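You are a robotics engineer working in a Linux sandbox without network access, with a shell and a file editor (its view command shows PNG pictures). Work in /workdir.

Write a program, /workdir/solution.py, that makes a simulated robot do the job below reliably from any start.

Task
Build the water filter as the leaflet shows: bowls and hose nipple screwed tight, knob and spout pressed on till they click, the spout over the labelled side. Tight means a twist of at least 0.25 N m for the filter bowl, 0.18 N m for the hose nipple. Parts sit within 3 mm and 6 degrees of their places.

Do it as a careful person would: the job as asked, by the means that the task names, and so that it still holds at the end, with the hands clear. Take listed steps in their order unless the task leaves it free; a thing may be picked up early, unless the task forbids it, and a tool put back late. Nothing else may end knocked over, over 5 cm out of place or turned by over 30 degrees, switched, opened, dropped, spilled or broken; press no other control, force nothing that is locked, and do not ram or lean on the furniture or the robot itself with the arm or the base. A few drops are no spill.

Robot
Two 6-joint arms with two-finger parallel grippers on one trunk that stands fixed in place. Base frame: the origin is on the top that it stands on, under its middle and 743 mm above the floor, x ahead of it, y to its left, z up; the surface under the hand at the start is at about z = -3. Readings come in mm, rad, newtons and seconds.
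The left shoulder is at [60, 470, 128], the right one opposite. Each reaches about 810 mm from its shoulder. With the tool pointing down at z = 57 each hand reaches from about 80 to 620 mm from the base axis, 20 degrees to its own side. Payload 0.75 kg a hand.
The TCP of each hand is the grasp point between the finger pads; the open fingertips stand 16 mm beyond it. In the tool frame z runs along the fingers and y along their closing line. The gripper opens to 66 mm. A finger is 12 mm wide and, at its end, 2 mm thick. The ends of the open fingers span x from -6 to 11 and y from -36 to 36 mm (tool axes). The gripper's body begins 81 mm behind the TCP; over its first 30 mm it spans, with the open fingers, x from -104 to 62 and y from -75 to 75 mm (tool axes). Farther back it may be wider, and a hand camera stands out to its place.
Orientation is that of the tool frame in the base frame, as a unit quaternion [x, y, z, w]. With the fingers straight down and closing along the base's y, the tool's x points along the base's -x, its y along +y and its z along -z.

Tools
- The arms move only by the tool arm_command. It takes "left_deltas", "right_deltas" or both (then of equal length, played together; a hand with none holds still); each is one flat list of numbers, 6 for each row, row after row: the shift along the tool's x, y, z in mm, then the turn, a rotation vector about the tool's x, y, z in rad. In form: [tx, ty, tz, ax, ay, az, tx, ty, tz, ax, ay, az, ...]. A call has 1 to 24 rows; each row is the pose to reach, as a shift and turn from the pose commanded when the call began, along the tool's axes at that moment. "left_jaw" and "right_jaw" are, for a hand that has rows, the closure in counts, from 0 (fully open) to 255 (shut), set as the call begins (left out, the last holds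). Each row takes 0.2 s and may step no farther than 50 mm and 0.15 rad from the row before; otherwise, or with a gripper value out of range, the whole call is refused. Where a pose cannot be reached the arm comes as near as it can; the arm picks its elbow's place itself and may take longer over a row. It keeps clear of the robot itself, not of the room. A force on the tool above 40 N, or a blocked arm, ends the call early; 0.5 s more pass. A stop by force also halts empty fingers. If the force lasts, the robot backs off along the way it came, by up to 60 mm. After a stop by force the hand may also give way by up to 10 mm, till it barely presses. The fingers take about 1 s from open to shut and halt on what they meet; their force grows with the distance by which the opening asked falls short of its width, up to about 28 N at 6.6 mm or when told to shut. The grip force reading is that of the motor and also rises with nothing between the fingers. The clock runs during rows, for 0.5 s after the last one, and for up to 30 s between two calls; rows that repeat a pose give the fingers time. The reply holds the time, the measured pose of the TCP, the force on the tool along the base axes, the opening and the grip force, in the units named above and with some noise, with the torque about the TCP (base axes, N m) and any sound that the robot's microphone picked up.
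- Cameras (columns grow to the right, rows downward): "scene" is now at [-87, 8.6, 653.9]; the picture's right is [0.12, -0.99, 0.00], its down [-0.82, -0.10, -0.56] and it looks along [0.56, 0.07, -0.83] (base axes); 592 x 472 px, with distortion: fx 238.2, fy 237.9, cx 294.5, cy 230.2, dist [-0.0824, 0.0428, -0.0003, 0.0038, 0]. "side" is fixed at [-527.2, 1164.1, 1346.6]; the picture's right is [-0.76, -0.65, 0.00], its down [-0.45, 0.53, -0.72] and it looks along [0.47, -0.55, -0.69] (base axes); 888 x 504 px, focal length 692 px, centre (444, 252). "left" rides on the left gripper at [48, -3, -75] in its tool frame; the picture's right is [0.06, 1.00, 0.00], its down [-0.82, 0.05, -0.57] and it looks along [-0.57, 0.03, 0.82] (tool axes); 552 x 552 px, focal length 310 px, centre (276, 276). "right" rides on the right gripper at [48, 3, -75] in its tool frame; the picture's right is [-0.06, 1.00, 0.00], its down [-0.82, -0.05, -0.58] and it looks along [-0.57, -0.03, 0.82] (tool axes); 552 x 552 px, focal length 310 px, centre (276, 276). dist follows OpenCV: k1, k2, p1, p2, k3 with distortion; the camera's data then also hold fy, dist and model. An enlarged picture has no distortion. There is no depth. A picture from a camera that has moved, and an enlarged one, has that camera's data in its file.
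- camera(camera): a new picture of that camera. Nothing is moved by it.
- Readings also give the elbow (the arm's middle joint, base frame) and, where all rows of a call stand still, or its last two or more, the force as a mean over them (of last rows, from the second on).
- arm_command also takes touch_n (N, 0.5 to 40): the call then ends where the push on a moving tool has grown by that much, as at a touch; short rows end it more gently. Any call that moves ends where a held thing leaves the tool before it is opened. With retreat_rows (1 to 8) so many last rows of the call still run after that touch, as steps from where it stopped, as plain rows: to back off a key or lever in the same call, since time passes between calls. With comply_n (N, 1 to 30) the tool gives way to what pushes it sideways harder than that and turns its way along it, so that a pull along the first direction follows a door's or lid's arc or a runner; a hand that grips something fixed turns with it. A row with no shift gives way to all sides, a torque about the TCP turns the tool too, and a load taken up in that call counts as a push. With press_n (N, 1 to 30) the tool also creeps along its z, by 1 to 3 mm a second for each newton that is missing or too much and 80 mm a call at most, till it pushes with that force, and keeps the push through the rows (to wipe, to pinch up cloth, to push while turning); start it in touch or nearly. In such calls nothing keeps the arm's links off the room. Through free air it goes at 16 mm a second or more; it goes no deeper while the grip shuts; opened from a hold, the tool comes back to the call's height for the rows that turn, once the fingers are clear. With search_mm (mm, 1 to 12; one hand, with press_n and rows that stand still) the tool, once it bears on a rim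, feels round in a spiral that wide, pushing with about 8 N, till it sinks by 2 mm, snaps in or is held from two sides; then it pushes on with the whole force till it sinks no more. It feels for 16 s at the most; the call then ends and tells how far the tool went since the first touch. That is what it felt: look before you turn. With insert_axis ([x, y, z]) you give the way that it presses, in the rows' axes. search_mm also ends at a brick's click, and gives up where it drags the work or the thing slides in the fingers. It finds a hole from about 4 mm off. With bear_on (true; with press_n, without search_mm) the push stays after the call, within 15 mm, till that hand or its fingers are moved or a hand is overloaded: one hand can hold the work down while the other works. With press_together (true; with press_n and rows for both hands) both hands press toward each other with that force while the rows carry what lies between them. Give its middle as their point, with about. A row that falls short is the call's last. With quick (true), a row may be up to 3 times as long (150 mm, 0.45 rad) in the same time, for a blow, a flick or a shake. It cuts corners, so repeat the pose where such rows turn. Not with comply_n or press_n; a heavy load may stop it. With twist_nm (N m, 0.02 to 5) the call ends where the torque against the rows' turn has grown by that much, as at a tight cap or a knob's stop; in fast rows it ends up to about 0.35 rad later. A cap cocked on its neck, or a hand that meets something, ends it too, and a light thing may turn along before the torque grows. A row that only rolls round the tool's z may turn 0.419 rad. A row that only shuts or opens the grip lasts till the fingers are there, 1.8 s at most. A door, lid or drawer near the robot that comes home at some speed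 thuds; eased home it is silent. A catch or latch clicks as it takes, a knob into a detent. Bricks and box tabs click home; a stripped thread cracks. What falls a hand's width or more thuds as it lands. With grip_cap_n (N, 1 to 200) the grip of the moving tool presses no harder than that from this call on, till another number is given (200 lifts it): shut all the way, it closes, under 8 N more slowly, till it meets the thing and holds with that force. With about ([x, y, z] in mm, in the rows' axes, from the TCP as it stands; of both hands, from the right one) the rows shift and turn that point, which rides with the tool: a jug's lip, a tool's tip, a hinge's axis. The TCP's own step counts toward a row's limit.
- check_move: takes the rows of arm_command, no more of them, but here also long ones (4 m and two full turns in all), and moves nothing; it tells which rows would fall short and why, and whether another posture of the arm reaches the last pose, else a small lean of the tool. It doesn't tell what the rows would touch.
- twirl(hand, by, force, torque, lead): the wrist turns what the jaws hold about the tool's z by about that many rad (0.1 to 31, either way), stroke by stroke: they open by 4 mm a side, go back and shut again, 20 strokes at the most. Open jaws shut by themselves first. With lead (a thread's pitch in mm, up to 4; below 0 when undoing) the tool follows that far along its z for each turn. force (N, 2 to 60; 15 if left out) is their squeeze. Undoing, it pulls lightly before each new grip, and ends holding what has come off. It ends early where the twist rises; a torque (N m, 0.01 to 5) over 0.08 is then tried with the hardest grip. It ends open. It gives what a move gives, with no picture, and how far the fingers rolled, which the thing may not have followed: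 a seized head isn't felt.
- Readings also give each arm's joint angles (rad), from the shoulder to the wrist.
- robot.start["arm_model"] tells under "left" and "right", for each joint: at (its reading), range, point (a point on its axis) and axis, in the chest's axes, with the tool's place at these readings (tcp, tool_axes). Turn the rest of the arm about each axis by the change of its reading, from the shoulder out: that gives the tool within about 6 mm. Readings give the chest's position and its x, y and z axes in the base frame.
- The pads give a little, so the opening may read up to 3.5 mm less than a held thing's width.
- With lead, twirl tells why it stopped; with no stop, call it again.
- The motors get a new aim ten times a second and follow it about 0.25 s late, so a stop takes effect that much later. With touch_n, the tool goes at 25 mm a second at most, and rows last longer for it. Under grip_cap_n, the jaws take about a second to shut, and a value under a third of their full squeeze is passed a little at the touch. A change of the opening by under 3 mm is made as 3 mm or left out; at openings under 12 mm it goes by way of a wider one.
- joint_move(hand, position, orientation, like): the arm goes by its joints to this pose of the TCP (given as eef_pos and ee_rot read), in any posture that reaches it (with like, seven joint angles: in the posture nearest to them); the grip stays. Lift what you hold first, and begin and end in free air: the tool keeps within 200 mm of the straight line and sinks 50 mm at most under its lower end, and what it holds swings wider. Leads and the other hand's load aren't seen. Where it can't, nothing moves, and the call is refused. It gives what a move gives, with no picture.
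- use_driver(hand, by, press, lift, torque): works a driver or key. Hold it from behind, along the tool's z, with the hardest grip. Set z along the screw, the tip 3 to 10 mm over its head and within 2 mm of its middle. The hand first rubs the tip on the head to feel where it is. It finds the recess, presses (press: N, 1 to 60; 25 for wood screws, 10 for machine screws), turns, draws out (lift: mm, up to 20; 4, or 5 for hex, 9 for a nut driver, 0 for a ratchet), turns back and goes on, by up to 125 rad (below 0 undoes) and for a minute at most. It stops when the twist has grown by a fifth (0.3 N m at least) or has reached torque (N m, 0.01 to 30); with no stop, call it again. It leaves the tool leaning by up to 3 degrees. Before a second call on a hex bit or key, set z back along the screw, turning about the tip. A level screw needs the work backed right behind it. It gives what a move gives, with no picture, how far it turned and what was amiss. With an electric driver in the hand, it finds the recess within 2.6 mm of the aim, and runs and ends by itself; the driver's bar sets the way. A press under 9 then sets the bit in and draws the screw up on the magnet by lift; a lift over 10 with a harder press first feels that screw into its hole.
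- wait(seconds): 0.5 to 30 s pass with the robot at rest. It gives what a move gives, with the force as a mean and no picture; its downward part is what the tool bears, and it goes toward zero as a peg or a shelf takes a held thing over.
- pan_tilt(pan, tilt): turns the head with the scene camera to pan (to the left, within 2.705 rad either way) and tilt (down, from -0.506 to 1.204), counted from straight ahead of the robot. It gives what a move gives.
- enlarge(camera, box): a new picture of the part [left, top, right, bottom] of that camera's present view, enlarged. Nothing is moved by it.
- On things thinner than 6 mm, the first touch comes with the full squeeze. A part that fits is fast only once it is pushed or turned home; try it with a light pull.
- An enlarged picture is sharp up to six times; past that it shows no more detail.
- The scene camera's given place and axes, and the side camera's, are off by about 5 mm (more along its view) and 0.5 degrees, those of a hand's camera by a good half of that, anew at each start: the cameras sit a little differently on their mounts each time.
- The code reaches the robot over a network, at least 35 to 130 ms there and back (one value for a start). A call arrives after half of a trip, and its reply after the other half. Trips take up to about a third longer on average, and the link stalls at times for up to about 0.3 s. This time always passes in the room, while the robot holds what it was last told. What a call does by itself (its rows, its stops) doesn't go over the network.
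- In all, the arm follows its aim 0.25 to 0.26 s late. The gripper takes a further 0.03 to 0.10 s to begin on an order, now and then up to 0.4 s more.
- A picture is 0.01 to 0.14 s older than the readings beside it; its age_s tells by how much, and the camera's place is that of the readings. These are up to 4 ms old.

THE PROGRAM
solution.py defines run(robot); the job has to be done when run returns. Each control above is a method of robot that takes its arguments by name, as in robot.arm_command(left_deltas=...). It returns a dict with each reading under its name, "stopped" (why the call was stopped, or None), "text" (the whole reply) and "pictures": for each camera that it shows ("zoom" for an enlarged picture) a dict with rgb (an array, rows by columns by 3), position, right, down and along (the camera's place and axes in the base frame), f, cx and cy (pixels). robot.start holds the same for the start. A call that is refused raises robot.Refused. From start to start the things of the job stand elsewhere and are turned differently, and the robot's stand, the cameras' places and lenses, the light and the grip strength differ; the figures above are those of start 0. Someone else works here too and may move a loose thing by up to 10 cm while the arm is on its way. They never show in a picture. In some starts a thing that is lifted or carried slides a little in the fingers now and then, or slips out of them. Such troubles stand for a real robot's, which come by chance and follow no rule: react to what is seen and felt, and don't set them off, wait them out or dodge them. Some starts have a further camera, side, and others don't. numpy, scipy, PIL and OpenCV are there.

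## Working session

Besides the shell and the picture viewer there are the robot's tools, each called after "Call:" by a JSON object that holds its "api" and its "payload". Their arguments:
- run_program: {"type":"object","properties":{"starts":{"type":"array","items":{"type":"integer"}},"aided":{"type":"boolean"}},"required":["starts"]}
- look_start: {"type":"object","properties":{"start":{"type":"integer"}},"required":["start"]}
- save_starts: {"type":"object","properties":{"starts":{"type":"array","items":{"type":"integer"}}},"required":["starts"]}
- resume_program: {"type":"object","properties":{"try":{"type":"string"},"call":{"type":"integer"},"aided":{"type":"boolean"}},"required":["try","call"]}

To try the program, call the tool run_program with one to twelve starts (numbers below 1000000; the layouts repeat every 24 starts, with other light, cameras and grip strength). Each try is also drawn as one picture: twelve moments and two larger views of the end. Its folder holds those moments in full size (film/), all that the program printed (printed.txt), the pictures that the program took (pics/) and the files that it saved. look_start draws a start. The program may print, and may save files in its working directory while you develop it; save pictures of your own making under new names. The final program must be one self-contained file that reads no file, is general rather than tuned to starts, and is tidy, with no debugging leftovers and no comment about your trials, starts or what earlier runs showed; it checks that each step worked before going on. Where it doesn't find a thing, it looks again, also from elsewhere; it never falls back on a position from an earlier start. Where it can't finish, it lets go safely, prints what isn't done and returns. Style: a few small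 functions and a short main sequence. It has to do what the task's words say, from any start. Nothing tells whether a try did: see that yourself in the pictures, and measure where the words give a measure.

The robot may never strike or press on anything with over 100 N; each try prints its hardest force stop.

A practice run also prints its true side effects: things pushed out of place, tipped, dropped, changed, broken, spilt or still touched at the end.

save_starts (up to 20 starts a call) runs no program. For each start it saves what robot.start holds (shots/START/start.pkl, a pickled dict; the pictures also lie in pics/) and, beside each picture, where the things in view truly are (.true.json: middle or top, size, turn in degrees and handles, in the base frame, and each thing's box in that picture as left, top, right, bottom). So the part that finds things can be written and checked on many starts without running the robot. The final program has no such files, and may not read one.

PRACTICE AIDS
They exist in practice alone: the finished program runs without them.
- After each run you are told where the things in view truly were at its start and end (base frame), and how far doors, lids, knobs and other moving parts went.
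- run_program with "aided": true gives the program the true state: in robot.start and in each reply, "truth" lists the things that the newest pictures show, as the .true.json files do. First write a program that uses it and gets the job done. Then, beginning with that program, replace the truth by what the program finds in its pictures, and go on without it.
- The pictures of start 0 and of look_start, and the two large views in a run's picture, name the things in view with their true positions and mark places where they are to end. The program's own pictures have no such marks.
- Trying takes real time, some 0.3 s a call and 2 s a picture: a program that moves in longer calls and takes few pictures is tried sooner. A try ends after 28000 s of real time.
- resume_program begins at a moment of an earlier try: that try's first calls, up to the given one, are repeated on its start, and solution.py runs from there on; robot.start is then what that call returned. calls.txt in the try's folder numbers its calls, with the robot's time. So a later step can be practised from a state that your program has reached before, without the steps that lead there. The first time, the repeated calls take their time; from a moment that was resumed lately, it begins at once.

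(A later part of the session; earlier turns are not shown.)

```bash
cd /workdir && ls && cat build.sh
```

```text
build.sh
dev
mont.py
pics
runs
shots
solution.py
src
start0
tmp
#!/bin/sh
cd /workdir/src; cat a_core.py b_see.py c_parts.py d_move.py e_world.py "$@" > ../solution.py
```

```bash
cd /workdir && cat src/a_core.py src/b_see.py
```

```text
"""Builds the water filter with two arms.

The filter head is the yardstick: both arms and all cameras are calibrated on it, and every part
is then found, taken, measured in the hand, fitted and checked by matching outlines to pictures.
Lengths are in mm, angles in rad, and poses are 4 x 4 matrices.
"""
import itertools
from dataclasses import dataclass

import cv2
import numpy as np
from numpy.linalg import inv, norm
from scipy.spatial.transform import Rotation

X, Y, Z = range(3)
DEG = np.pi / 180


class Trouble(Exception):
    """A step did not work."""


# ------------------------------------------------------------------ poses and fitting

def to_pose(vector):
    """The pose(s) for a shift followed by a rotation vector."""
    vector = np.asarray(vector, float)
    pose = np.tile(np.eye(4), vector.shape[:-1] + (1, 1))
    turns = Rotation.from_rotvec(vector[..., 3:].reshape(-1, 3)).as_matrix()
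    pose[..., :3, :3] = turns.reshape(vector.shape[:-1] + (3, 3))
    pose[..., :3, 3] = vector[..., :3]
    return pose


def to_vector(pose):
    turns = Rotation.from_matrix(pose[..., :3, :3].reshape(-1, 3, 3)).as_rotvec()
    return np.concatenate([pose[..., :3, 3], turns.reshape(pose.shape[:-2] + (3,))], -1)


def shift(x=0.0, y=0.0, z=0.0):
    offset = np.stack(np.broadcast_arrays(x, y, z), -1)
    pose = np.tile(np.eye(4), offset.shape[:-1] + (1, 1))
    pose[..., :3, 3] = offset
    return pose


def spin(axis, angle):
    pose = np.tile(np.eye(4), np.shape(angle) + (1, 1))
    a, b = (axis + 1) % 3, (axis + 2) % 3
    pose[..., a, a] = pose[..., b, b] = np.cos(angle)
    pose[..., b, a], pose[..., a, b] = np.sin(angle), -np.sin(angle)
    return pose


def apply(pose, points):
    """The points (n x 3) carried by the pose(s)."""
    return points @ np.swapaxes(pose[..., :3, :3], -1, -2) + pose[..., None, :3, 3]


def origin(pose):
    return pose[..., :3, 3]


def lean(pose):
    """The angle between a pose's z axis and the vertical."""
    return np.arccos(np.clip(pose[..., 2, 2], -1, 1))


def unit(vectors):
    return vectors / (norm(vectors, axis=-1, keepdims=True) + 1e-9)


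def jacobian(function, x, step=1e-4):
    value = function(x)
    return np.stack([function(x + d) - value for d in step * np.eye(len(x))], -1) / step


def solve(misses, x, outlier, rounds=3):
    """Robust least squares for unknowns of unit spread; misses over `outlier` count less."""
    for _ in range(rounds):
        miss, slope = misses(x), jacobian(misses, x)
        weighted = slope.T / (1 + (miss / outlier) ** 2)
        x = x - np.linalg.solve(weighted @ slope + np.eye(len(x)), weighted @ miss + x)
    return x


# ------------------------------------------------------------------ the arms' kinematics

LOWEST = np.array([-2.2, -1.7, 0.42, -2.0, 0.3, -2.97])
HIGHEST = np.array([2.2, 1.15, 2.95, 2.0, 2.12, 2.97])
ELBOW_OFFSET, LINK, HAND_LENGTH = 59.55, 300.0, 199.7


def frames(q):
    """Elbow, wrist and tool poses, seen from the shoulder, for joint angles q."""
    q = np.moveaxis(q, -1, 0)
    elbow = spin(Z, q[0]) @ spin(Y, q[1]) @ shift(ELBOW_OFFSET, 0, LINK) @ spin(Y, q[2])
    wrist = elbow @ shift(z=LINK) @ spin(Z, q[3]) @ spin(Y, q[4])
    return elbow, wrist, wrist @ spin(Z, q[5]) @ shift(z=HAND_LENGTH)


def joint_angles(tool):
    """The joint angles for tool pose(s) seen from the shoulder; out of reach, the arm is straight."""
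    x, y, z = np.moveaxis(origin(tool) - HAND_LENGTH * tool[..., :3, 2], -1, 0)
    upper, skew = np.hypot(ELBOW_OFFSET, LINK), np.arctan2(ELBOW_OFFSET, LINK)
    cosine = (x * x + y * y + z * z - upper ** 2 - LINK ** 2) / (2 * upper * LINK)
    bend = np.arccos(np.clip(cosine, -1, 1))
    swing = np.arctan2(y, x)
    pitch = np.arctan2(np.hypot(x, y), z) - np.arctan2(LINK * np.sin(bend), upper + LINK * np.cos(bend))
    hand = spin(Y, -pitch - bend) @ spin(Z, -swing) @ tool
    return np.stack([swing, pitch - skew, bend + skew, np.arctan2(hand[..., 1, 2], hand[..., 0, 2]),
                     lean(hand), np.arctan2(hand[..., 2, 1], -hand[..., 2, 0])], -1)


def sag(q):
    """How far the soft joints give way to the arm's weight."""
    def energy(angles):
        return 9.81e-3 * np.dot([0.86, 0.86, 0.34], [frame[2, 3] for frame in frames(angles)])
    return -jacobian(energy, q) * np.array([0, 0.16, 0.18, 0, 0.6, 0]) * DEG


# ------------------------------------------------------------------ shapes
# A piece gives its outline as an eye sees it: points, and normals that point away from the piece.

def circle(count):
    angles = np.arange(count) * 2 * np.pi / count
    return np.c_[np.cos(angles), np.sin(angles), np.zeros(count)]


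class Lathe:
    """A solid of revolution about z; its profile (radius, height) runs anticlockwise."""
    GRID = 4

    def __init__(self, profile, centre=(0, 0, 0), tinted=True):
        self.profile, self.centre, self.tinted = np.array(profile, float), np.array(centre, float), tinted
        self.sides = np.roll(self.profile, -1, 0) - self.profile
        self.normals = unit(self.sides[:, ::-1] * [1, -1])
        self.low = np.array([0, self.profile[:, 1].min() - 1])
        corners = np.round((self.profile - self.low) * self.GRID).astype(np.int32)
        self.section = cv2.fillPoly(np.zeros(corners.max(0)[::-1] + 3, np.uint8), [corners], 1)

    def hides(self, points, eye):
        middle = self.centre + [0, 0, self.profile[:, 1].mean()]
        size, way = norm(self.profile - [0, self.profile[:, 1].mean()], axis=1).max(), unit(eye - points)
        steps = np.maximum(((middle - points) * way).sum(1)[:, None] + np.arange(-size, size, 1.3), 2)
        sight = points[:, None] - self.centre + way[:, None] * steps[..., None]
        cell = (np.stack([np.hypot(sight[..., 0], sight[..., 1]), sight[..., 2]], -1) - self.low) * self.GRID
        cell = np.clip(cell + 0.5, 0, np.array(self.section.shape[::-1]) - 1).astype(int)
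        return self.section[cell[..., 1], cell[..., 0]].any(1)

    def outline(self, eye):
        local, up = eye - self.centre, np.array([0, 0, 1.0])
        found = []
        for (r, z), side, before, after in zip(self.profile, self.sides, np.roll(self.normals, 1, 0), self.normals):
            if r > 0 and before[0] * after[1] > before[1] * after[0] + 0.05:
                spokes = circle(int(16 + 1.5 * r))
                points = spokes * r + up * z
                sight = local - points
                faces = [spokes * n[0] + up * n[1] for n in (before, after)]
                facing = [(face * sight).sum(1) > 0 for face in faces]
                shows = (facing[0] != facing[1]) | (facing[0] & (before @ after < 0.4))
                outward = unit(faces[0] + faces[1])
                normals = unit(np.cross(np.cross(up, spokes), sight))
                normals *= np.sign((normals * outward).sum(1))[:, None]
                found.append(np.c_[points, normals, outward][shows])
            if after[0] > 0.3 and norm(side) > 3:
                cosine = (after[0] * r - after[1] * (local[2] - z)) / (after[0] * norm(local[:2]) + 1e-9)
                steps = [r, z] + np.linspace(0, 1, int(norm(side) / 2.5) + 3)[1:-1, None] * side
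                for sign in (-1, 1) if abs(cosine) < 1 else ():
                    angle = np.arctan2(local[1], local[0]) + sign * np.arccos(cosine)
                    plane = np.array([[np.cos(angle), np.sin(angle), 0], up])
                    found.append(np.c_[steps @ plane, np.tile(after @ plane, (len(steps), 2))])
        found = np.vstack(found)
        points = found[:, :3] + self.centre
        shows = ~self.hides(points + 0.5 * found[:, 6:], eye)
        return points[shows], found[shows, 3:6]


class Block:
    """A flat polygon, or a convex solid of which the given edges may show."""
    tinted = False

    def __init__(self, corners, edges=((0, 1), (1, 2), (2, 3), (3, 0)), spacing=7.0):
        self.corners, self.edges, self.spacing = np.array(corners, float), edges, spacing

    def outline(self, eye):
        found = [np.zeros((0, 6))]
        for a, b in self.corners[np.array(self.edges)]:
            normal = unit(np.cross(b - a, eye - a))
            offsets = (self.corners - a) @ normal
            if offsets.min() > -1e-4 or offsets.max() < 1e-4:
                points = np.linspace(a, b, int(norm(b - a) / self.spacing) + 3)[1:-1]
                found.append(np.c_[points, np.tile(-np.sign(offsets.sum()) * normal, (len(points), 1))])
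        return np.hsplit(np.vstack(found), 2)


class Tube:
    """A bent pipe."""
    tinted = False

    def __init__(self, line, radius):
        self.line, self.radius = np.array(line, float), radius

    def outline(self, eye):
        normals = unit(np.cross(np.gradient(self.line, axis=0), eye - self.line))
        normals = np.r_[normals, -normals]
        return np.r_[self.line, self.line] + self.radius * normals, normals


class Shape:
    """Pieces made to a scale; its core is some points inside the pieces that have its colour."""

    def __init__(self, pieces, colour='', scale=1.0):
        self.pieces, self.colour, self.scale = pieces, colour, scale
        rims = [piece.outline(np.array([x, 0, 400])) for piece in pieces if piece.tinted for x in (-250, 250)]
        core = np.vstack([points - 1.8 * normals for points, normals in rims] or [np.zeros(3)])
        self.core = scale * core[::len(core) // 30 + 1]

    def outline(self, eye):
        points, normals = zip(*(piece.outline(eye / self.scale) for piece in self.pieces))
        return np.vstack(points) * self.scale, np.vstack(normals)

    def hides(self, points, eye):
        solids = [piece for piece in self.pieces if isinstance(piece, Lathe)]
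        return np.any([solid.hides(points / self.scale, eye / self.scale) for solid in solids], 0)


def rectangle(x0, x1, y0, y1, z):
    return [(x0, y0, z), (x1, y0, z), (x1, y1, z), (x0, y1, z)]


def finger_section(opening, back):
    """The corners of the left finger's cross-section, so far back from its tip, in tool axes."""
    return np.array(rectangle(-1.55 - 0.356 * back, 8.61 + 0.195 * back, opening / 2 + 0.12 + 0.098 * back,
                              opening / 2 + 0.94 + 0.461 * back, 17.06 - back))


def fingers(opening, length):
    corners = np.r_[finger_section(opening, 0), finger_section(opening, length)]
    edges = [(k, (k + 1) % 4) for k in range(4)] + [(k, k + 4) for k in range(4)]
    return Shape([Block(corners * [1, side, 1], edges, 1.5) for side in (1, -1)])


# ------------------------------------------------------------------ pictures

COLOURS = {  # hue in degrees, saturation and value: each from, to
    'blue': ((185, 255), (0.35, 1), (0.12, 1)),
    'green': ((75, 175), (0.3, 1), (0.1, 1)),
    'red': ((335, 388), (0.5, 1), (0.15, 1)),
    'orange': ((355, 405), (0.45, 1), (0.2, 1)),
    'black': ((0, 360), (0, 1), (0, 0.3)),
    'grey': ((0, 360), (0, 0.3), (0.13, 0.8)),
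    'white': ((0, 360), (0, 0.35), (0.3, 1)),
    '': ((0, 360), (0, 1), (0, 1)),
}


class View:
    """An undistorted picture with the pose of its camera."""

    def __init__(self, picture, pose):
        self.pose, self.focal = pose, picture['f']
        self.centre = np.array([picture['cx'], picture['cy']]) - 0.5
        self.rgb = cv2.GaussianBlur(picture['rgb'].astype(np.float32), (0, 0), 0.8)
        self.clear = np.zeros(self.rgb.shape[:2], np.uint8)
        self.clear[4:-4, 4:-4] = 1
        self.blockers, self.layers = [], {}

    def project(self, points):
        local = (points - origin(self.pose)) @ self.pose[:3, :3]
        return local[..., :2] / np.maximum(local[..., 2:], 5) * self.focal + self.centre

    def density(self, point):
        """Pixels per mm at a point."""
        return self.focal / max((point - origin(self.pose)) @ self.pose[:3, 2], 30)

    def mask(self, corners):
        hull = cv2.convexHull(np.round(self.project(corners)).astype(np.int32))
        cv2.fillConvexPoly(self.clear, hull, 0)
        cv2.polylines(self.clear, [hull], True, 0, int(self.focal / 60) + 3)

    def read(self, layer, pixels):
        x, y = (np.clip(pixels[..., k] + 0.5, 0, layer.shape[1 - k] - 1).astype(int) for k in (0, 1))
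        return layer[y, x]

    def tint(self, colour):
        if colour not in self.layers:
            hue, saturation, value = cv2.split(cv2.cvtColor(self.rgb / 255, cv2.COLOR_RGB2HSV))
            (h0, h1), (s0, s1), (v0, v1) = COLOURS[colour]
            self.layers[colour] = (((hue - h0) % 360 <= h1 - h0) & (s0 <= saturation) & (saturation <= s1)
                                   & (v0 <= value) & (value <= v1))
        return self.layers[colour]

    def grain(self, blur):
        """The direction of the edges near each pixel, as a complex number of twice their angle."""
        blur = 1.5 ** round(np.log(max(blur, 1)) / np.log(1.5))
        if blur not in self.layers:
            slope = (cv2.Sobel(self.rgb, -1, 1, 0) + 1j * cv2.Sobel(self.rgb, -1, 0, 1)) / 8
            square = (slope ** 2).sum(2)
            sums = np.dstack([square.real, square.imag, (abs(slope) ** 2).sum(2)]).astype(np.float32)
            sums = cv2.GaussianBlur(sums, (0, 0), blur)
            self.layers[blur] = (sums[..., 0] + 1j * sums[..., 1]) / (sums[..., 2] + 6 + 14 / blur)
        return self.layers[blur]

    def outline(self, shape, pose):
        """The points of the shape's unhidden outline, and its normals in the picture."""
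        points, normals = shape.outline(origin(inv(pose) @ self.pose))
        shows = np.ones(len(points), bool)
        for blocker, place in self.blockers:
            seen_from = inv(place)
            shows &= ~blocker.hides(apply(seen_from @ pose, points + 0.5 * normals), origin(seen_from @ self.pose))
        points, normals = points[shows], normals[shows]
        across = self.project(apply(pose, points + 0.1 * normals)) - self.project(apply(pose, points))
        return points, unit(across)


def colour_match(view, shape, poses):
    """Scores, up to 1, for how much of the shape has its colour at each pose."""
    pixels = view.project(apply(poses, shape.core))
    clear = view.read(view.clear, pixels)
    share = (clear * view.read(view.tint(shape.colour), pixels)).sum(-1) / np.maximum(clear.sum(-1), 0.4 * len(shape.core))
    return np.minimum(share / 0.7, 1) if shape.colour else np.ones_like(share)


def match(view, shape, poses, slack):
    """Scores, up to 1, for how well the shape fits the picture at many like poses, within `slack` mm."""
    middle = poses[len(poses) // 2]
    points, across = (column[::len(column) // 90 + 1] for column in view.outline(shape, middle))
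    pixels = view.project(apply(poses, points))
    clear = view.read(view.clear, pixels)
    grain = view.read(view.grain(slack * view.density(origin(middle))), pixels)
    agreement = (clear * (grain * (across @ [1, -1j]) ** 2).real).sum(1)
    return agreement / np.maximum(clear.sum(1), max(0.7 * len(points), 10)) * colour_match(view, shape, poses)


def search(view, shape, level, area, count):
    """The best `count` places for the upright shape on a level, within an area (x0, x1, y0, y1)."""
    grid = np.mgrid[area[0]:area[1]:3.0, area[2]:area[3]:3.0].reshape(2, -1).T
    poses = shift(*grid.T, level)
    shows = view.read(view.clear, view.project(origin(poses) + shape.core.mean(0))) > 0
    shows[shows] = colour_match(view, shape, poses[shows]) > 0.5
    poses, blocks = poses[shows], grid[shows] // 45 @ [1000, 1]
    found = []
    for block in np.unique(blocks):
        scores = match(view, shape, poses[blocks == block], 1.5)
        found.append((scores.max(), poses[blocks == block][scores.argmax()]))
    return [pose for score, pose in apart(found)[:count] if score > 0.15]


def apart(found, gap=25):
    """The (score, pose, ...) entries, best first, without those that lie close to a better one."""
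    kept = []
    for entry in sorted(found, key=lambda entry: -entry[0]):
        if all(norm(origin(entry[1] - other[1])[:2]) > gap for other in kept):
            kept.append(entry)
    return kept


def hunt(view, shape, pose, spread, frame, slack):
    """A coarse fit: tries ever narrower clouds of poses, spread about `frame` by `spread`."""
    random = np.random.default_rng(0)
    mean, cloud = np.zeros(6), np.diag(spread)
    for share in np.geomspace(slack, 0.7, 7):
        tries = mean + random.normal(size=(1201, 6)) @ cloud
        tries[600] = mean
        best = tries[np.argsort(match(view, shape, frame @ to_pose(tries) @ inv(frame) @ pose, share))[-40:]]
        mean, cloud = best.mean(0), 1.2 * np.linalg.cholesky(np.cov(best.T) + np.diag(0.02 * spread + 1e-7) ** 2).T
    return frame @ to_pose(mean) @ inv(frame) @ pose


@dataclass
class Edges:
    """Outline points, and where their edges were found in a picture."""
    view: View
    points: np.ndarray
    pixels: np.ndarray
    across: np.ndarray
    density: float
    expected: float

    def misses(self, pose):
        """How far, in mm, the points at this pose lie from their edges."""
        return ((self.view.project(apply(pose, self.points)) - self.pixels) * self.across).sum(1) / self.density


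def find_edges(view, shape, pose, reach):
    points, across = view.outline(shape, pose)
    density = view.density(apply(pose, points).mean(0) if len(points) else origin(pose))
    pixels = view.project(apply(pose, points))
    clear = view.read(view.clear, pixels) > 0
    expected = max(clear.sum(), 0.35 * len(points), 15)
    points, across, pixels = points[clear], across[clear], pixels[clear]
    if not len(points):
        return Edges(view, points, pixels, across, density, expected)
    span = max(1.5, reach * density)
    steps = np.arange(-int(2 * span) - 3, int(2 * span) + 4) / 2
    line = (pixels[:, None] + across[:, None] * steps[:, None]).astype(np.float32)
    colours = cv2.remap(view.rgb, line, None, cv2.INTER_LINEAR, borderMode=cv2.BORDER_REPLICATE)
    jump = norm(colours[:, 4:] - colours[:, :-4], axis=2)
    left, peak, right, steps = jump[:, :-2], jump[:, 1:-1], jump[:, 2:], steps[3:-3]
    merit = (peak >= left) * (peak >= right) * peak / (peak + 15) * (1 - 0.4 * (steps / span) ** 2)
    best = np.arange(len(points)), merit.argmax(1)
    between = 0.25 * (left - right)[best] / np.minimum((left - 2 * peak + right)[best], -1e-6)
    pixels = pixels + across * (steps[best[1]] + np.clip(between, -0.5, 0.5))[:, None]
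    along = (view.read(view.grain(1.5), pixels) * (across @ [1, -1j]) ** 2).real
    good = (merit[best] > 0.2) & (along > 0.2) & (view.read(view.clear, pixels) > 0)
    return Edges(view, points[good], pixels[good], across[good], density, expected)


def refine(views, shape, pose, spread, frame=None, reaches=(2.5, 1.6, 1.0, 0.6)):
    """Fits a pose to the edges; it is known within `spread` about `frame`. Also gives the share of edges that fit."""
    frame = pose if frame is None else frame
    rest = inv(frame) @ pose

    def posed(x):
        return frame @ to_pose(x * spread) @ rest

    x = np.zeros(6)
    for reach in reaches:
        found = [find_edges(view, shape, posed(x), reach) for view in views]
        grains = [max(0.2, 0.25 * reach, 0.5 / edges.density) for edges in found]
        x = solve(lambda x: np.concatenate([edges.misses(posed(x)) / (1.5 * grain)
                                            for edges, grain in zip(found, grains)]), x, 0.7, 2)
    fits = sum((abs(edges.misses(posed(x))) < 2 * grain).sum() for edges, grain in zip(found, grains))
    return posed(x), fits / sum(edges.expected for edges in found)
```

```bash
cd /workdir && cat src/c_parts.py src/d_move.py
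```

```text
# ------------------------------------------------------------------ the filter, at scale 1
# Head axes: the origin is in the floor of the middle socket, y points to the inlet, the labels lie toward -x.

HEAD_HEIGHT = 39.3
SOCKETS = [(0, 101), (0, 0), (0, -101)]
INLET, OUTLET, STEM = (-0.3, 184.1), (-37.3, -188.2), (26.5, -188.3)
SOCKET_RING = [(34, 0), (39, 0), (39, 13.75), (36, 13.75), (34, 11.5)]
SPIGOT = [(0, 0), (7.5, 0), (7.5, 13.6), (4.1, 19.8), (0, 19.8)]
SPOUT_LINE = ([(0, 0, z) for z in np.linspace(42, 138, 25)]
              + [(32 - 32 * np.cos(a), 0, 140.7 + 32 * np.sin(a)) for a in np.linspace(0, np.pi, 26)]
              + [(64, 0, z) for z in np.linspace(137, 127, 4)])

SPOUT_LEAN = shift(-0.8) @ spin(Y, 0.042)  # in its stand
RACK_HEIGHT, STAND_HEIGHT = 16.8, 20.0

PIECES = {
    'socket': [Lathe(SOCKET_RING), Lathe(SPIGOT)],
    'head': [Lathe(profile, (*place, 0)) for place in SOCKETS for profile in (SOCKET_RING, SPIGOT)]
    + [Lathe([(7.3, 0), (11.1, 0), (11.1, 19.9), (8.8, 19.9), (7.3, 18.4)], (*INLET, 0), False),
       Block(rectangle(-68.84, 57.65, -228.4, 217.3, -2.27))]
    + [Block(rectangle(-64.08, -52.75, y - 31.14, y + 31.14, 0)) for _, y in SOCKETS[1:]],
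    'sieve': [Lathe([(0, 14.8), (10.4, 14.8), (10.4, 17.9), (4.7, 17.9), (4.7, 28.3), (0, 28.3)])],
    'nipple': [Lathe([(0, 0), (15.8, 0), (15.8, 24.9), (14, 26.6), (5.2, 26.6), (5.2, 47.2), (0, 47.2)])],
    'seal': [Lathe([30.33, 0] + 2.15 * circle(12)[:, :2] + [0, 2.15])],
    'cartridge': [Lathe([(8.45, 0), (22.3, 0), (22.3, 106.2), (10, 106.2), (8.45, 104.6)])],
    'plug': [Lathe([(0, 0), (6.6, 0), (7.6, 2), (7.6, 10.7), (15.9, 10.7), (15.9, 13.6), (6.5, 13.6), (6.5, 26.6),
                    (0, 26.6)])],
    'bowl': [Lathe([(27.8, 0), (32.7, 0), (32.7, 18.4), (27.8, 18.4)]),
             Lathe([(0, 128.8), (21, 128.8), (19.5, 148.7), (0, 148.7)])],
    'knob': [Lathe([(0, 0), (15.9, 0), (15.9, 21), (14.5, 22.7), (0, 22.7)])],
    'spout': [Lathe([(0, 0), (5, 0), (6, 1.5), (6, 15), (12.5, 15), (12.5, 34.5), (5.3, 38), (0, 38)]),
              Tube(SPOUT_LINE, 5.3)],
    'post': [Lathe([(0, -10), (19.5, -10), (19.5, 11.5), (12.5, 11.5), (12.5, 34.5), (5.3, 38), (5.3, 100), (0, 100)])],
    'stand': [Lathe([(0, -10), (19.5, -10), (19.5, 11.5), (12.5, 11.5), (12.5, 34.5), (5.3, 38), (0, 38)]),
              Block(rectangle(-37.5, 37.5, -37.5, 37.5, -10), spacing=3),
              Tube(apply(SPOUT_LEAN, np.array(SPOUT_LINE)), 5.3)],
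}


@dataclass
class Kind:
    """A sort of part. Its own heights count from its foot; the last three are its foot's, in head axes."""
    form: str
    colour: str
    count: int
    usual: float  # the score of a clear sighting
    radius: float
    height: float
    waist: float  # the width that the fingers take
    floor: float  # how far down the fingertips go
    mouth: float  # where it begins to go in
    rest: float  # where it is let go
    seat: float  # where it ends


KINDS = {
    'sieve': Kind('sieve', 'green', 1, 0.53, 10.4, 28.3, 9.4, 19.6, 19.9, 5.1, 5.1),
    'nipple': Kind('nipple', 'grey', 1, 0.52, 15.8, 47.2, 31.6, 10, 23, 17, 11.1),
    'seal': Kind('seal', 'red', 3, 0.63, 32.5, 4.3, 4.3, -2, 17.5, 17, -0.45),
    'sediment cartridge': Kind('cartridge', 'white', 1, 0.82, 22.3, 106.2, 44.6, 88, 19.8, -0.7, -0.7),
    'carbon cartridge': Kind('cartridge', 'black', 1, 0.82, 22.3, 106.2, 44.6, 88, 19.8, -0.7, -0.7),
    'clay cartridge': Kind('cartridge', 'orange', 1, 0.78, 22.3, 106.2, 44.6, 88, 19.8, -0.7, -0.7),
    'plug': Kind('plug', 'blue', 3, 0.62, 15.9, 26.6, 13, 15.6, 105.5, 94.8, 94.8),
    'bowl': Kind('bowl', 'white', 3, 0.8, 33.5, 148.7, 41, 133, 13.75, 10.3, 3.3),
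    'knob': Kind('knob', 'blue', 1, 0.87, 15.9, 22.7, 31.8, 9, 21.6, 10.2, 9.2),
    'spout': Kind('spout', '', 1, 0.5, 13, 178, 10.6, 40.5, 18.5, 6, 3.5),
}


# ------------------------------------------------------------------ the robot

def camera_pose(picture):
    pose = shift(*picture['position'])
    pose[:3, :3] = Rotation.from_matrix(np.c_[picture['right'], picture['down'], picture['along']]).as_matrix()
    return pose


class Link:
    """The robot and its newest readings."""

    def __init__(self, robot):
        self.robot, self.readings = robot, robot.start

    def call(self, control, **arguments):
        try:
            reply = getattr(self.robot, control)(**arguments)
        except self.robot.Refused as refusal:
            raise Trouble(f'{control} was refused: {refusal}') from refusal
        if 'left_eef_pos' in reply:
            self.readings = reply
        return reply

    def heard(self, *sounds):
        lines = [line for line in self.readings['text'].splitlines() if line.startswith('heard')]
        return any(sound in line for sound in sounds for line in lines)


class Camera:
    """Takes enlarged pictures, which have no distortion, and evens out their colours."""

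    def __init__(self, link, name, picture):
        self.link, self.name, self.lens, self.gain = link, name, View(picture, np.eye(4)), np.ones(3)

    def shoot(self, pose, point, radius):
        local = apply(inv(pose), point[None])[0]
        size = np.array(self.lens.clear.shape[::-1])
        half = size / 2 * np.clip(2 * radius * self.lens.density(local) / size[0], 1 / 6, 1)
        middle = np.clip(self.lens.project(local), half, size - half)
        box = [int(edge) for edge in np.r_[middle - half, middle + half]]
        picture = self.link.call('enlarge', camera=self.name, box=box)['pictures']['zoom']
        return dict(picture, rgb=picture['rgb'] * self.gain)


class Arm:
    """One arm. Joint angles are as they are read; poses are the true ones, as far as `errors` tells."""
    PARKED = np.array([0, -0.47, 1.71, 0, 1.9, 0])
    LEAST_STEP = np.array([0.12, 0.12, 0.12, 0.03, 0.03, 0.2]) * DEG

    def __init__(self, link, name):
        self.link, self.name = link, name
        self.shoulder = shift(60, 470 if name == 'left' else -470, 128)
        picture = link.readings['pictures'][name]
        self.camera, self.bracket = Camera(link, name, picture), inv(self.reading) @ camera_pose(picture)
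        self.errors = np.zeros(18)  # of the shoulder's pose, the joints' zeros and the camera's mount
        self.droop, self.friction = np.zeros(6), np.array([0.44, 0.55, 0.42, 0.1, 0.14, 0.3]) * DEG
        self.aim, self.aim_known, self.opening = self.reading, False, 66.0

    @property
    def reading(self):
        pose = shift(*self.link.readings[self.name + '_eef_pos'])
        pose[:3, :3] = Rotation.from_quat(self.link.readings[self.name + '_ee_rot']).as_matrix()
        return pose

    @property
    def q(self):
        return joint_angles(inv(self.shoulder) @ self.reading)

    @property
    def pose(self):
        return self.tool(self.q)

    @property
    def gap(self):
        return self.link.readings[self.name + '_opening']

    def links(self, q):
        base = self.shoulder @ to_pose(self.errors[:6])
        return [base @ frame for frame in frames(q + self.errors[6:12])]

    def tool(self, q):
        return self.links(q)[2]

    def mount(self):
        return self.bracket @ to_pose(self.errors[12:])

    def angles(self, tool):
        return joint_angles(inv(self.shoulder @ to_pose(self.errors[:6])) @ tool) - self.errors[6:12]

    def look(self, point, radius, masked=True):
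        """A view of what lies round a point, without what the fingers cover."""
        picture = self.camera.shoot(self.pose @ self.mount(), point, radius)
        tool = self.tool(joint_angles(inv(self.shoulder) @ camera_pose(picture) @ inv(self.bracket)))
        view = View(picture, tool @ self.mount())
        if masked:
            self.mask(view)
        return view

    def mask(self, view):
        for finger in fingers(self.gap, 75).pieces:
            view.mask(apply(view.pose @ inv(self.mount()), finger.corners))

    def send(self, aims, **options):
        """Commands poses in as few calls as it takes; tells why it was stopped, if it was."""
        rows = []
        for before, after in zip([self.aim, *aims], aims):
            step = to_vector(inv(before) @ after)
            count = 1 if abs(step[:5]).max() < 1e-6 else int(max(norm(step[:3]) / 49, norm(step[3:]) / 0.147)) + 1
            rows.extend(before @ to_pose(np.linspace(0, step, count + 1)[1:]))
        for batch in np.array_split(rows, (len(rows) + 23) // 24):
            deltas = {self.name + '_deltas': to_vector(inv(self.aim) @ batch).ravel().tolist(),
                      self.name + '_jaw': int(round(255 * (1 - self.opening / 66)))}
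            stopped = self.link.call('arm_command', **deltas, **options)['stopped']
            if stopped:
                self.aim, self.aim_known = self.reading, False
                return stopped
            self.aim = batch[-1]
        return None

    def follow(self, path, free=True):
        """Runs through joint angles, aiming past sag and friction; in free air it learns both."""
        at, aims = self.q, []
        for q in path:
            way = np.sign(q - at) * (abs(q - at) > 0.7 * self.LEAST_STEP)
            at = np.where(way, q, at)
            aims.append(self.shoulder @ frames(q - sag(q) - self.droop + self.friction * way)[2])
        stopped = self.send(aims)
        if stopped:
            raise Trouble(f'the {self.name} arm was stopped: {stopped}')
        if free:
            miss = np.clip(self.q - path[-1], -DEG, DEG) * abs(way)
            self.droop += 0.5 * miss
            self.friction = np.clip(self.friction - 0.15 * miss * way, 0, 1.2 * DEG)

    def travel(self, corners):
        """Goes along a route of joint angles, starting and ending gently."""
        fine = np.vstack([np.linspace(a, b, 40) for a, b in zip(corners, corners[1:])])
        tools = self.tool(fine)
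        steps = to_vector(inv(tools[:-1]) @ tools[1:])
        way = np.r_[0, np.cumsum(np.maximum(norm(steps[:, :3], axis=1) / 42, norm(steps[:, 3:], axis=1) / 0.135))]
        rows = np.arange(int(way[-1] + 3.5))
        pace = np.cumsum(np.minimum(1, np.minimum(0.35 + 0.35 * rows, 0.04 + 0.3 * rows[::-1] ** 1.5)))
        self.follow(np.transpose([np.interp(pace / pace[-1] * way[-1], way, angle) for angle in fine.T]))

    def glide(self, goal, step=15, free=True):
        """Goes straight to a pose."""
        start = self.pose
        way = to_vector(inv(start) @ goal)
        count = int(max(norm(way[:3]) / step, norm(way[3:]) / 0.1) * 1.4) + 1
        shares = np.sin(np.linspace(0, np.pi / 2, count + 1)[1:, None])
        self.follow(self.within_reach(start @ to_pose(shares * way)), free)

    def within_reach(self, tools):
        q = self.angles(tools)
        if (q < LOWEST - [0, 0, 0.15, 0.5, 0.15, 0.07]).any() or (q > HIGHEST + 0.06).any():
            raise Trouble(f'a pose is beyond the {self.name} arm')
        return q

    def nudge(self, goal, tip, free=True):
        """A small step to a pose. Big joints rest where theirs is too small, and the wrist makes up for them at the tip."""
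        q = self.within_reach(goal)
        rest = (self.q - q) * (abs(self.q - q) < self.LEAST_STEP) * [1, 1, 1, 0, 0, 0]
        slope = jacobian(lambda angles: apply(self.tool(angles), tip[None])[0, :2], q)
        wrist = slope[:, 3:5]
        rest[3:5] = -np.linalg.solve(wrist.T @ wrist + 900 * np.eye(2), wrist.T @ slope @ rest)
        self.follow([q + rest], free)

    def miss(self, goal, tip):
        return (apply(self.pose, tip[None]) - apply(goal, tip[None]))[0]

    def settle(self, goal, tip, sideways, upward=1.2):
        """Nudges until the tip (in tool axes) is so close to where the goal has it."""
        for attempt in range(9):
            miss = self.miss(goal, tip) / (1 + 0.08 * attempt)
            if norm(miss[:2]) < sideways and abs(miss[2]) < upward:
                return
            self.nudge(goal, tip)

    def grip(self, opening):
        self.opening = min(opening, 66)
        self.send([self.aim])

    def roll(self, angle, pace=0.41, **options):
        count = int(abs(angle) / pace) + 1
        return self.send(list(self.aim @ spin(Z, np.linspace(0, angle, count + 1)[1:])), **options)

    def take_aim(self):
        """Makes the commanded pose known, as it is not at the start or after a stop."""
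        if not self.aim_known:
            aim = self.shoulder @ frames(self.q - sag(self.q))[2]
            try:
                self.link.call('joint_move', hand=self.name, position=origin(aim).tolist(),
                               orientation=Rotation.from_matrix(aim[:3, :3]).as_quat().tolist(),
                               like=list(self.link.readings[self.name + '_joint angles']))
            except Trouble:
                return
            self.aim, self.aim_known, self.droop = aim, True, np.zeros(6)

    def withdraw(self):
        """Draws the hand up and in, then swings it aside: safe before anything has been seen."""
        self.take_aim()
        self.travel([self.q, np.where([1, 0, 0, 0, 0, 1], self.q, self.PARKED), self.PARKED])


# ------------------------------------------------------------------ keeping clear

PINCH = np.array([3.5, 0, 13.0])  # where the pads meet a part, in tool axes
HAND_BALLS = np.array([(x, y, -86, 15) for x in (-18, 7) for y in np.linspace(-63, 63, 7)]
                      + [(x, 0, -85, 15) for x in (32, 49)] + [(x, 0, -111, 28) for x in (-45, -66, -87)]
                      + [(0, 0, z, 42) for z in (-125, -160, -200)], float)
NO_LOAD = np.zeros((0, 4))
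BERTH = 22


@dataclass
class Solid:
    """A prism about the z axis of its pose: a rectangle of half sizes `half`, grown by `radius`."""
    pose: np.ndarray
    radius: float
    bottom: float
    top: float
    half: tuple = (0, 0)

    def distance(self, points):
        local = (points - origin(self.pose)) @ self.pose[:3, :3]
        x, y = abs(local[..., 0]) - self.half[0], abs(local[..., 1]) - self.half[1]
        side = np.hypot(np.maximum(x, 0), np.maximum(y, 0)) + np.minimum(np.maximum(x, y), 0) - self.radius
        over = np.maximum(local[..., 2] - self.top, self.bottom - local[..., 2])
        return np.hypot(np.maximum(side, 0), np.maximum(over, 0)) + np.minimum(np.maximum(side, over), 0)


def clearance(arm, q, opening, solids, load=NO_LOAD):
    """How far hand, forearm and load keep from the solids at each q; the very fingertips may touch."""
    tips = [np.c_[finger_section(opening, back) * [1, side, 1], np.full(4, min(back / 3 - 4, 3))]
            for back in (0, 6, 13, 22, 33, 45, 58, 72) for side in (1, -1)]
    balls = np.vstack([*tips, HAND_BALLS, load])
    elbow, _, tool = arm.links(q)
    points = np.concatenate([apply(tool, balls[:, :3]), apply(elbow, np.outer(np.arange(50, 300, 50), [0, 0, 1]))], -2)
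    radii = np.r_[balls[:, 3], np.full(5, 40)]
    least = np.full(q.shape[:-1], 80.0)
    for solid in solids:
        near = solid.distance(origin(tool) - 60 * tool[..., :3, 2]) < 290
        if near.any():
            least[near] = np.minimum(least[near], (solid.distance(points[near]) - radii).min(-1))
    return least


def reachable(q):
    """Within the joints' ranges, and without the gripper's back meeting the forearm."""
    return ((q > LOWEST) & (q < HIGHEST)).all(-1) & ((q[..., 4] < 1.9) | (abs(q[..., 5]) < 2.2))


def route(arm, goal, solids, opening, load=NO_LOAD, up=None, berth=BERTH):
    """Corners, as joint angles, of a clear way to the goal; `up` (tool axes) is kept from tipping."""
    ends = np.array([arm.q, goal])
    room = clearance(arm, ends, opening, solids, load) - 2
    end_tools = arm.tool(ends)

    def length(a, b):
        return norm((b - a) * [450, 450, 350, 220, 220, 120], axis=-1)

    def clear(q):
        tools = arm.tool(q)
        needed = np.min(room + 0.25 * norm(origin(tools)[:, None] - origin(end_tools), axis=2), 1)
        fine = clearance(arm, q, opening, solids, load) >= np.minimum(needed, berth)
        if up is not None:
            fine &= np.arccos(0.999 * tools[:, 2, :3] @ up) < np.arccos(0.999 * end_tools[:, 2, :3] @ up).max() + 0.35
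        return fine

    def joined(a, b):
        return clear(np.linspace(a, b, int(length(a, b) / 14) + 3)).all()

    if joined(*ends):
        return ends
    random = np.random.default_rng(0)
    between = ends[0] + np.clip(random.uniform(-0.5, 1.5, (400, 1)), 0, 1) * (ends[1] - ends[0])
    aside = random.normal(size=(2, 400)) * random.uniform(0, 120, 400)
    stops = arm.angles(shift(*aside, random.uniform(10, 280, 400)) @ arm.tool(between))
    stops = stops[reachable(stops) & (abs(stops - between)[:, 5] < 1.5)]
    stops = np.vstack([stops, np.where([1, 0, 0, 0, 0, 0], ends, arm.PARKED)])
    stops = stops[clear(stops)]
    first, last = ([k for k, stop in enumerate(stops) if joined(end, stop)] for end in ends)
    ways = [np.array([ends[0], stops[a], stops[b], ends[1]]) for a, b in itertools.product(first, last)]
    ways.sort(key=lambda way: length(way[:-1], way[1:]).sum())
    for way in ways[:40] + ways[40::len(ways) // 300 + 1]:
        if joined(way[1], way[2]):
            return way
    if berth > 8:
        return route(arm, goal, solids, opening, load, up, berth / 2)
    raise Trouble(f'the {arm.name} arm finds no clear way')


def strain(arm, tools, opening, solids):
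    """What each row of tool poses costs the arm as a straight move: infinite if it can't be done."""
    q = arm.angles(tools)
    fine = reachable(q).all(1) & (np.ptp(q[..., 5], axis=1) < 1)
    costs = np.full(len(q), np.inf)
    if fine.any():
        q = q[fine]
        room = clearance(arm, q, opening, solids).min(1)
        awkward = (4 * np.maximum(0.9 - q[..., 2], 0) + 0.5 * abs(q[..., 3]) + 3 * np.maximum(0.8 - q[..., 4], 0)
                   + 0.12 * abs(q[..., 5]) + 3 * np.maximum(abs(q[..., 5]) - 2.6, 0))
        costs[fine] = np.where(room > 2, awkward.max(1) + np.maximum(14 - room, 0) ** 2 / 25, np.inf)
    return costs
```

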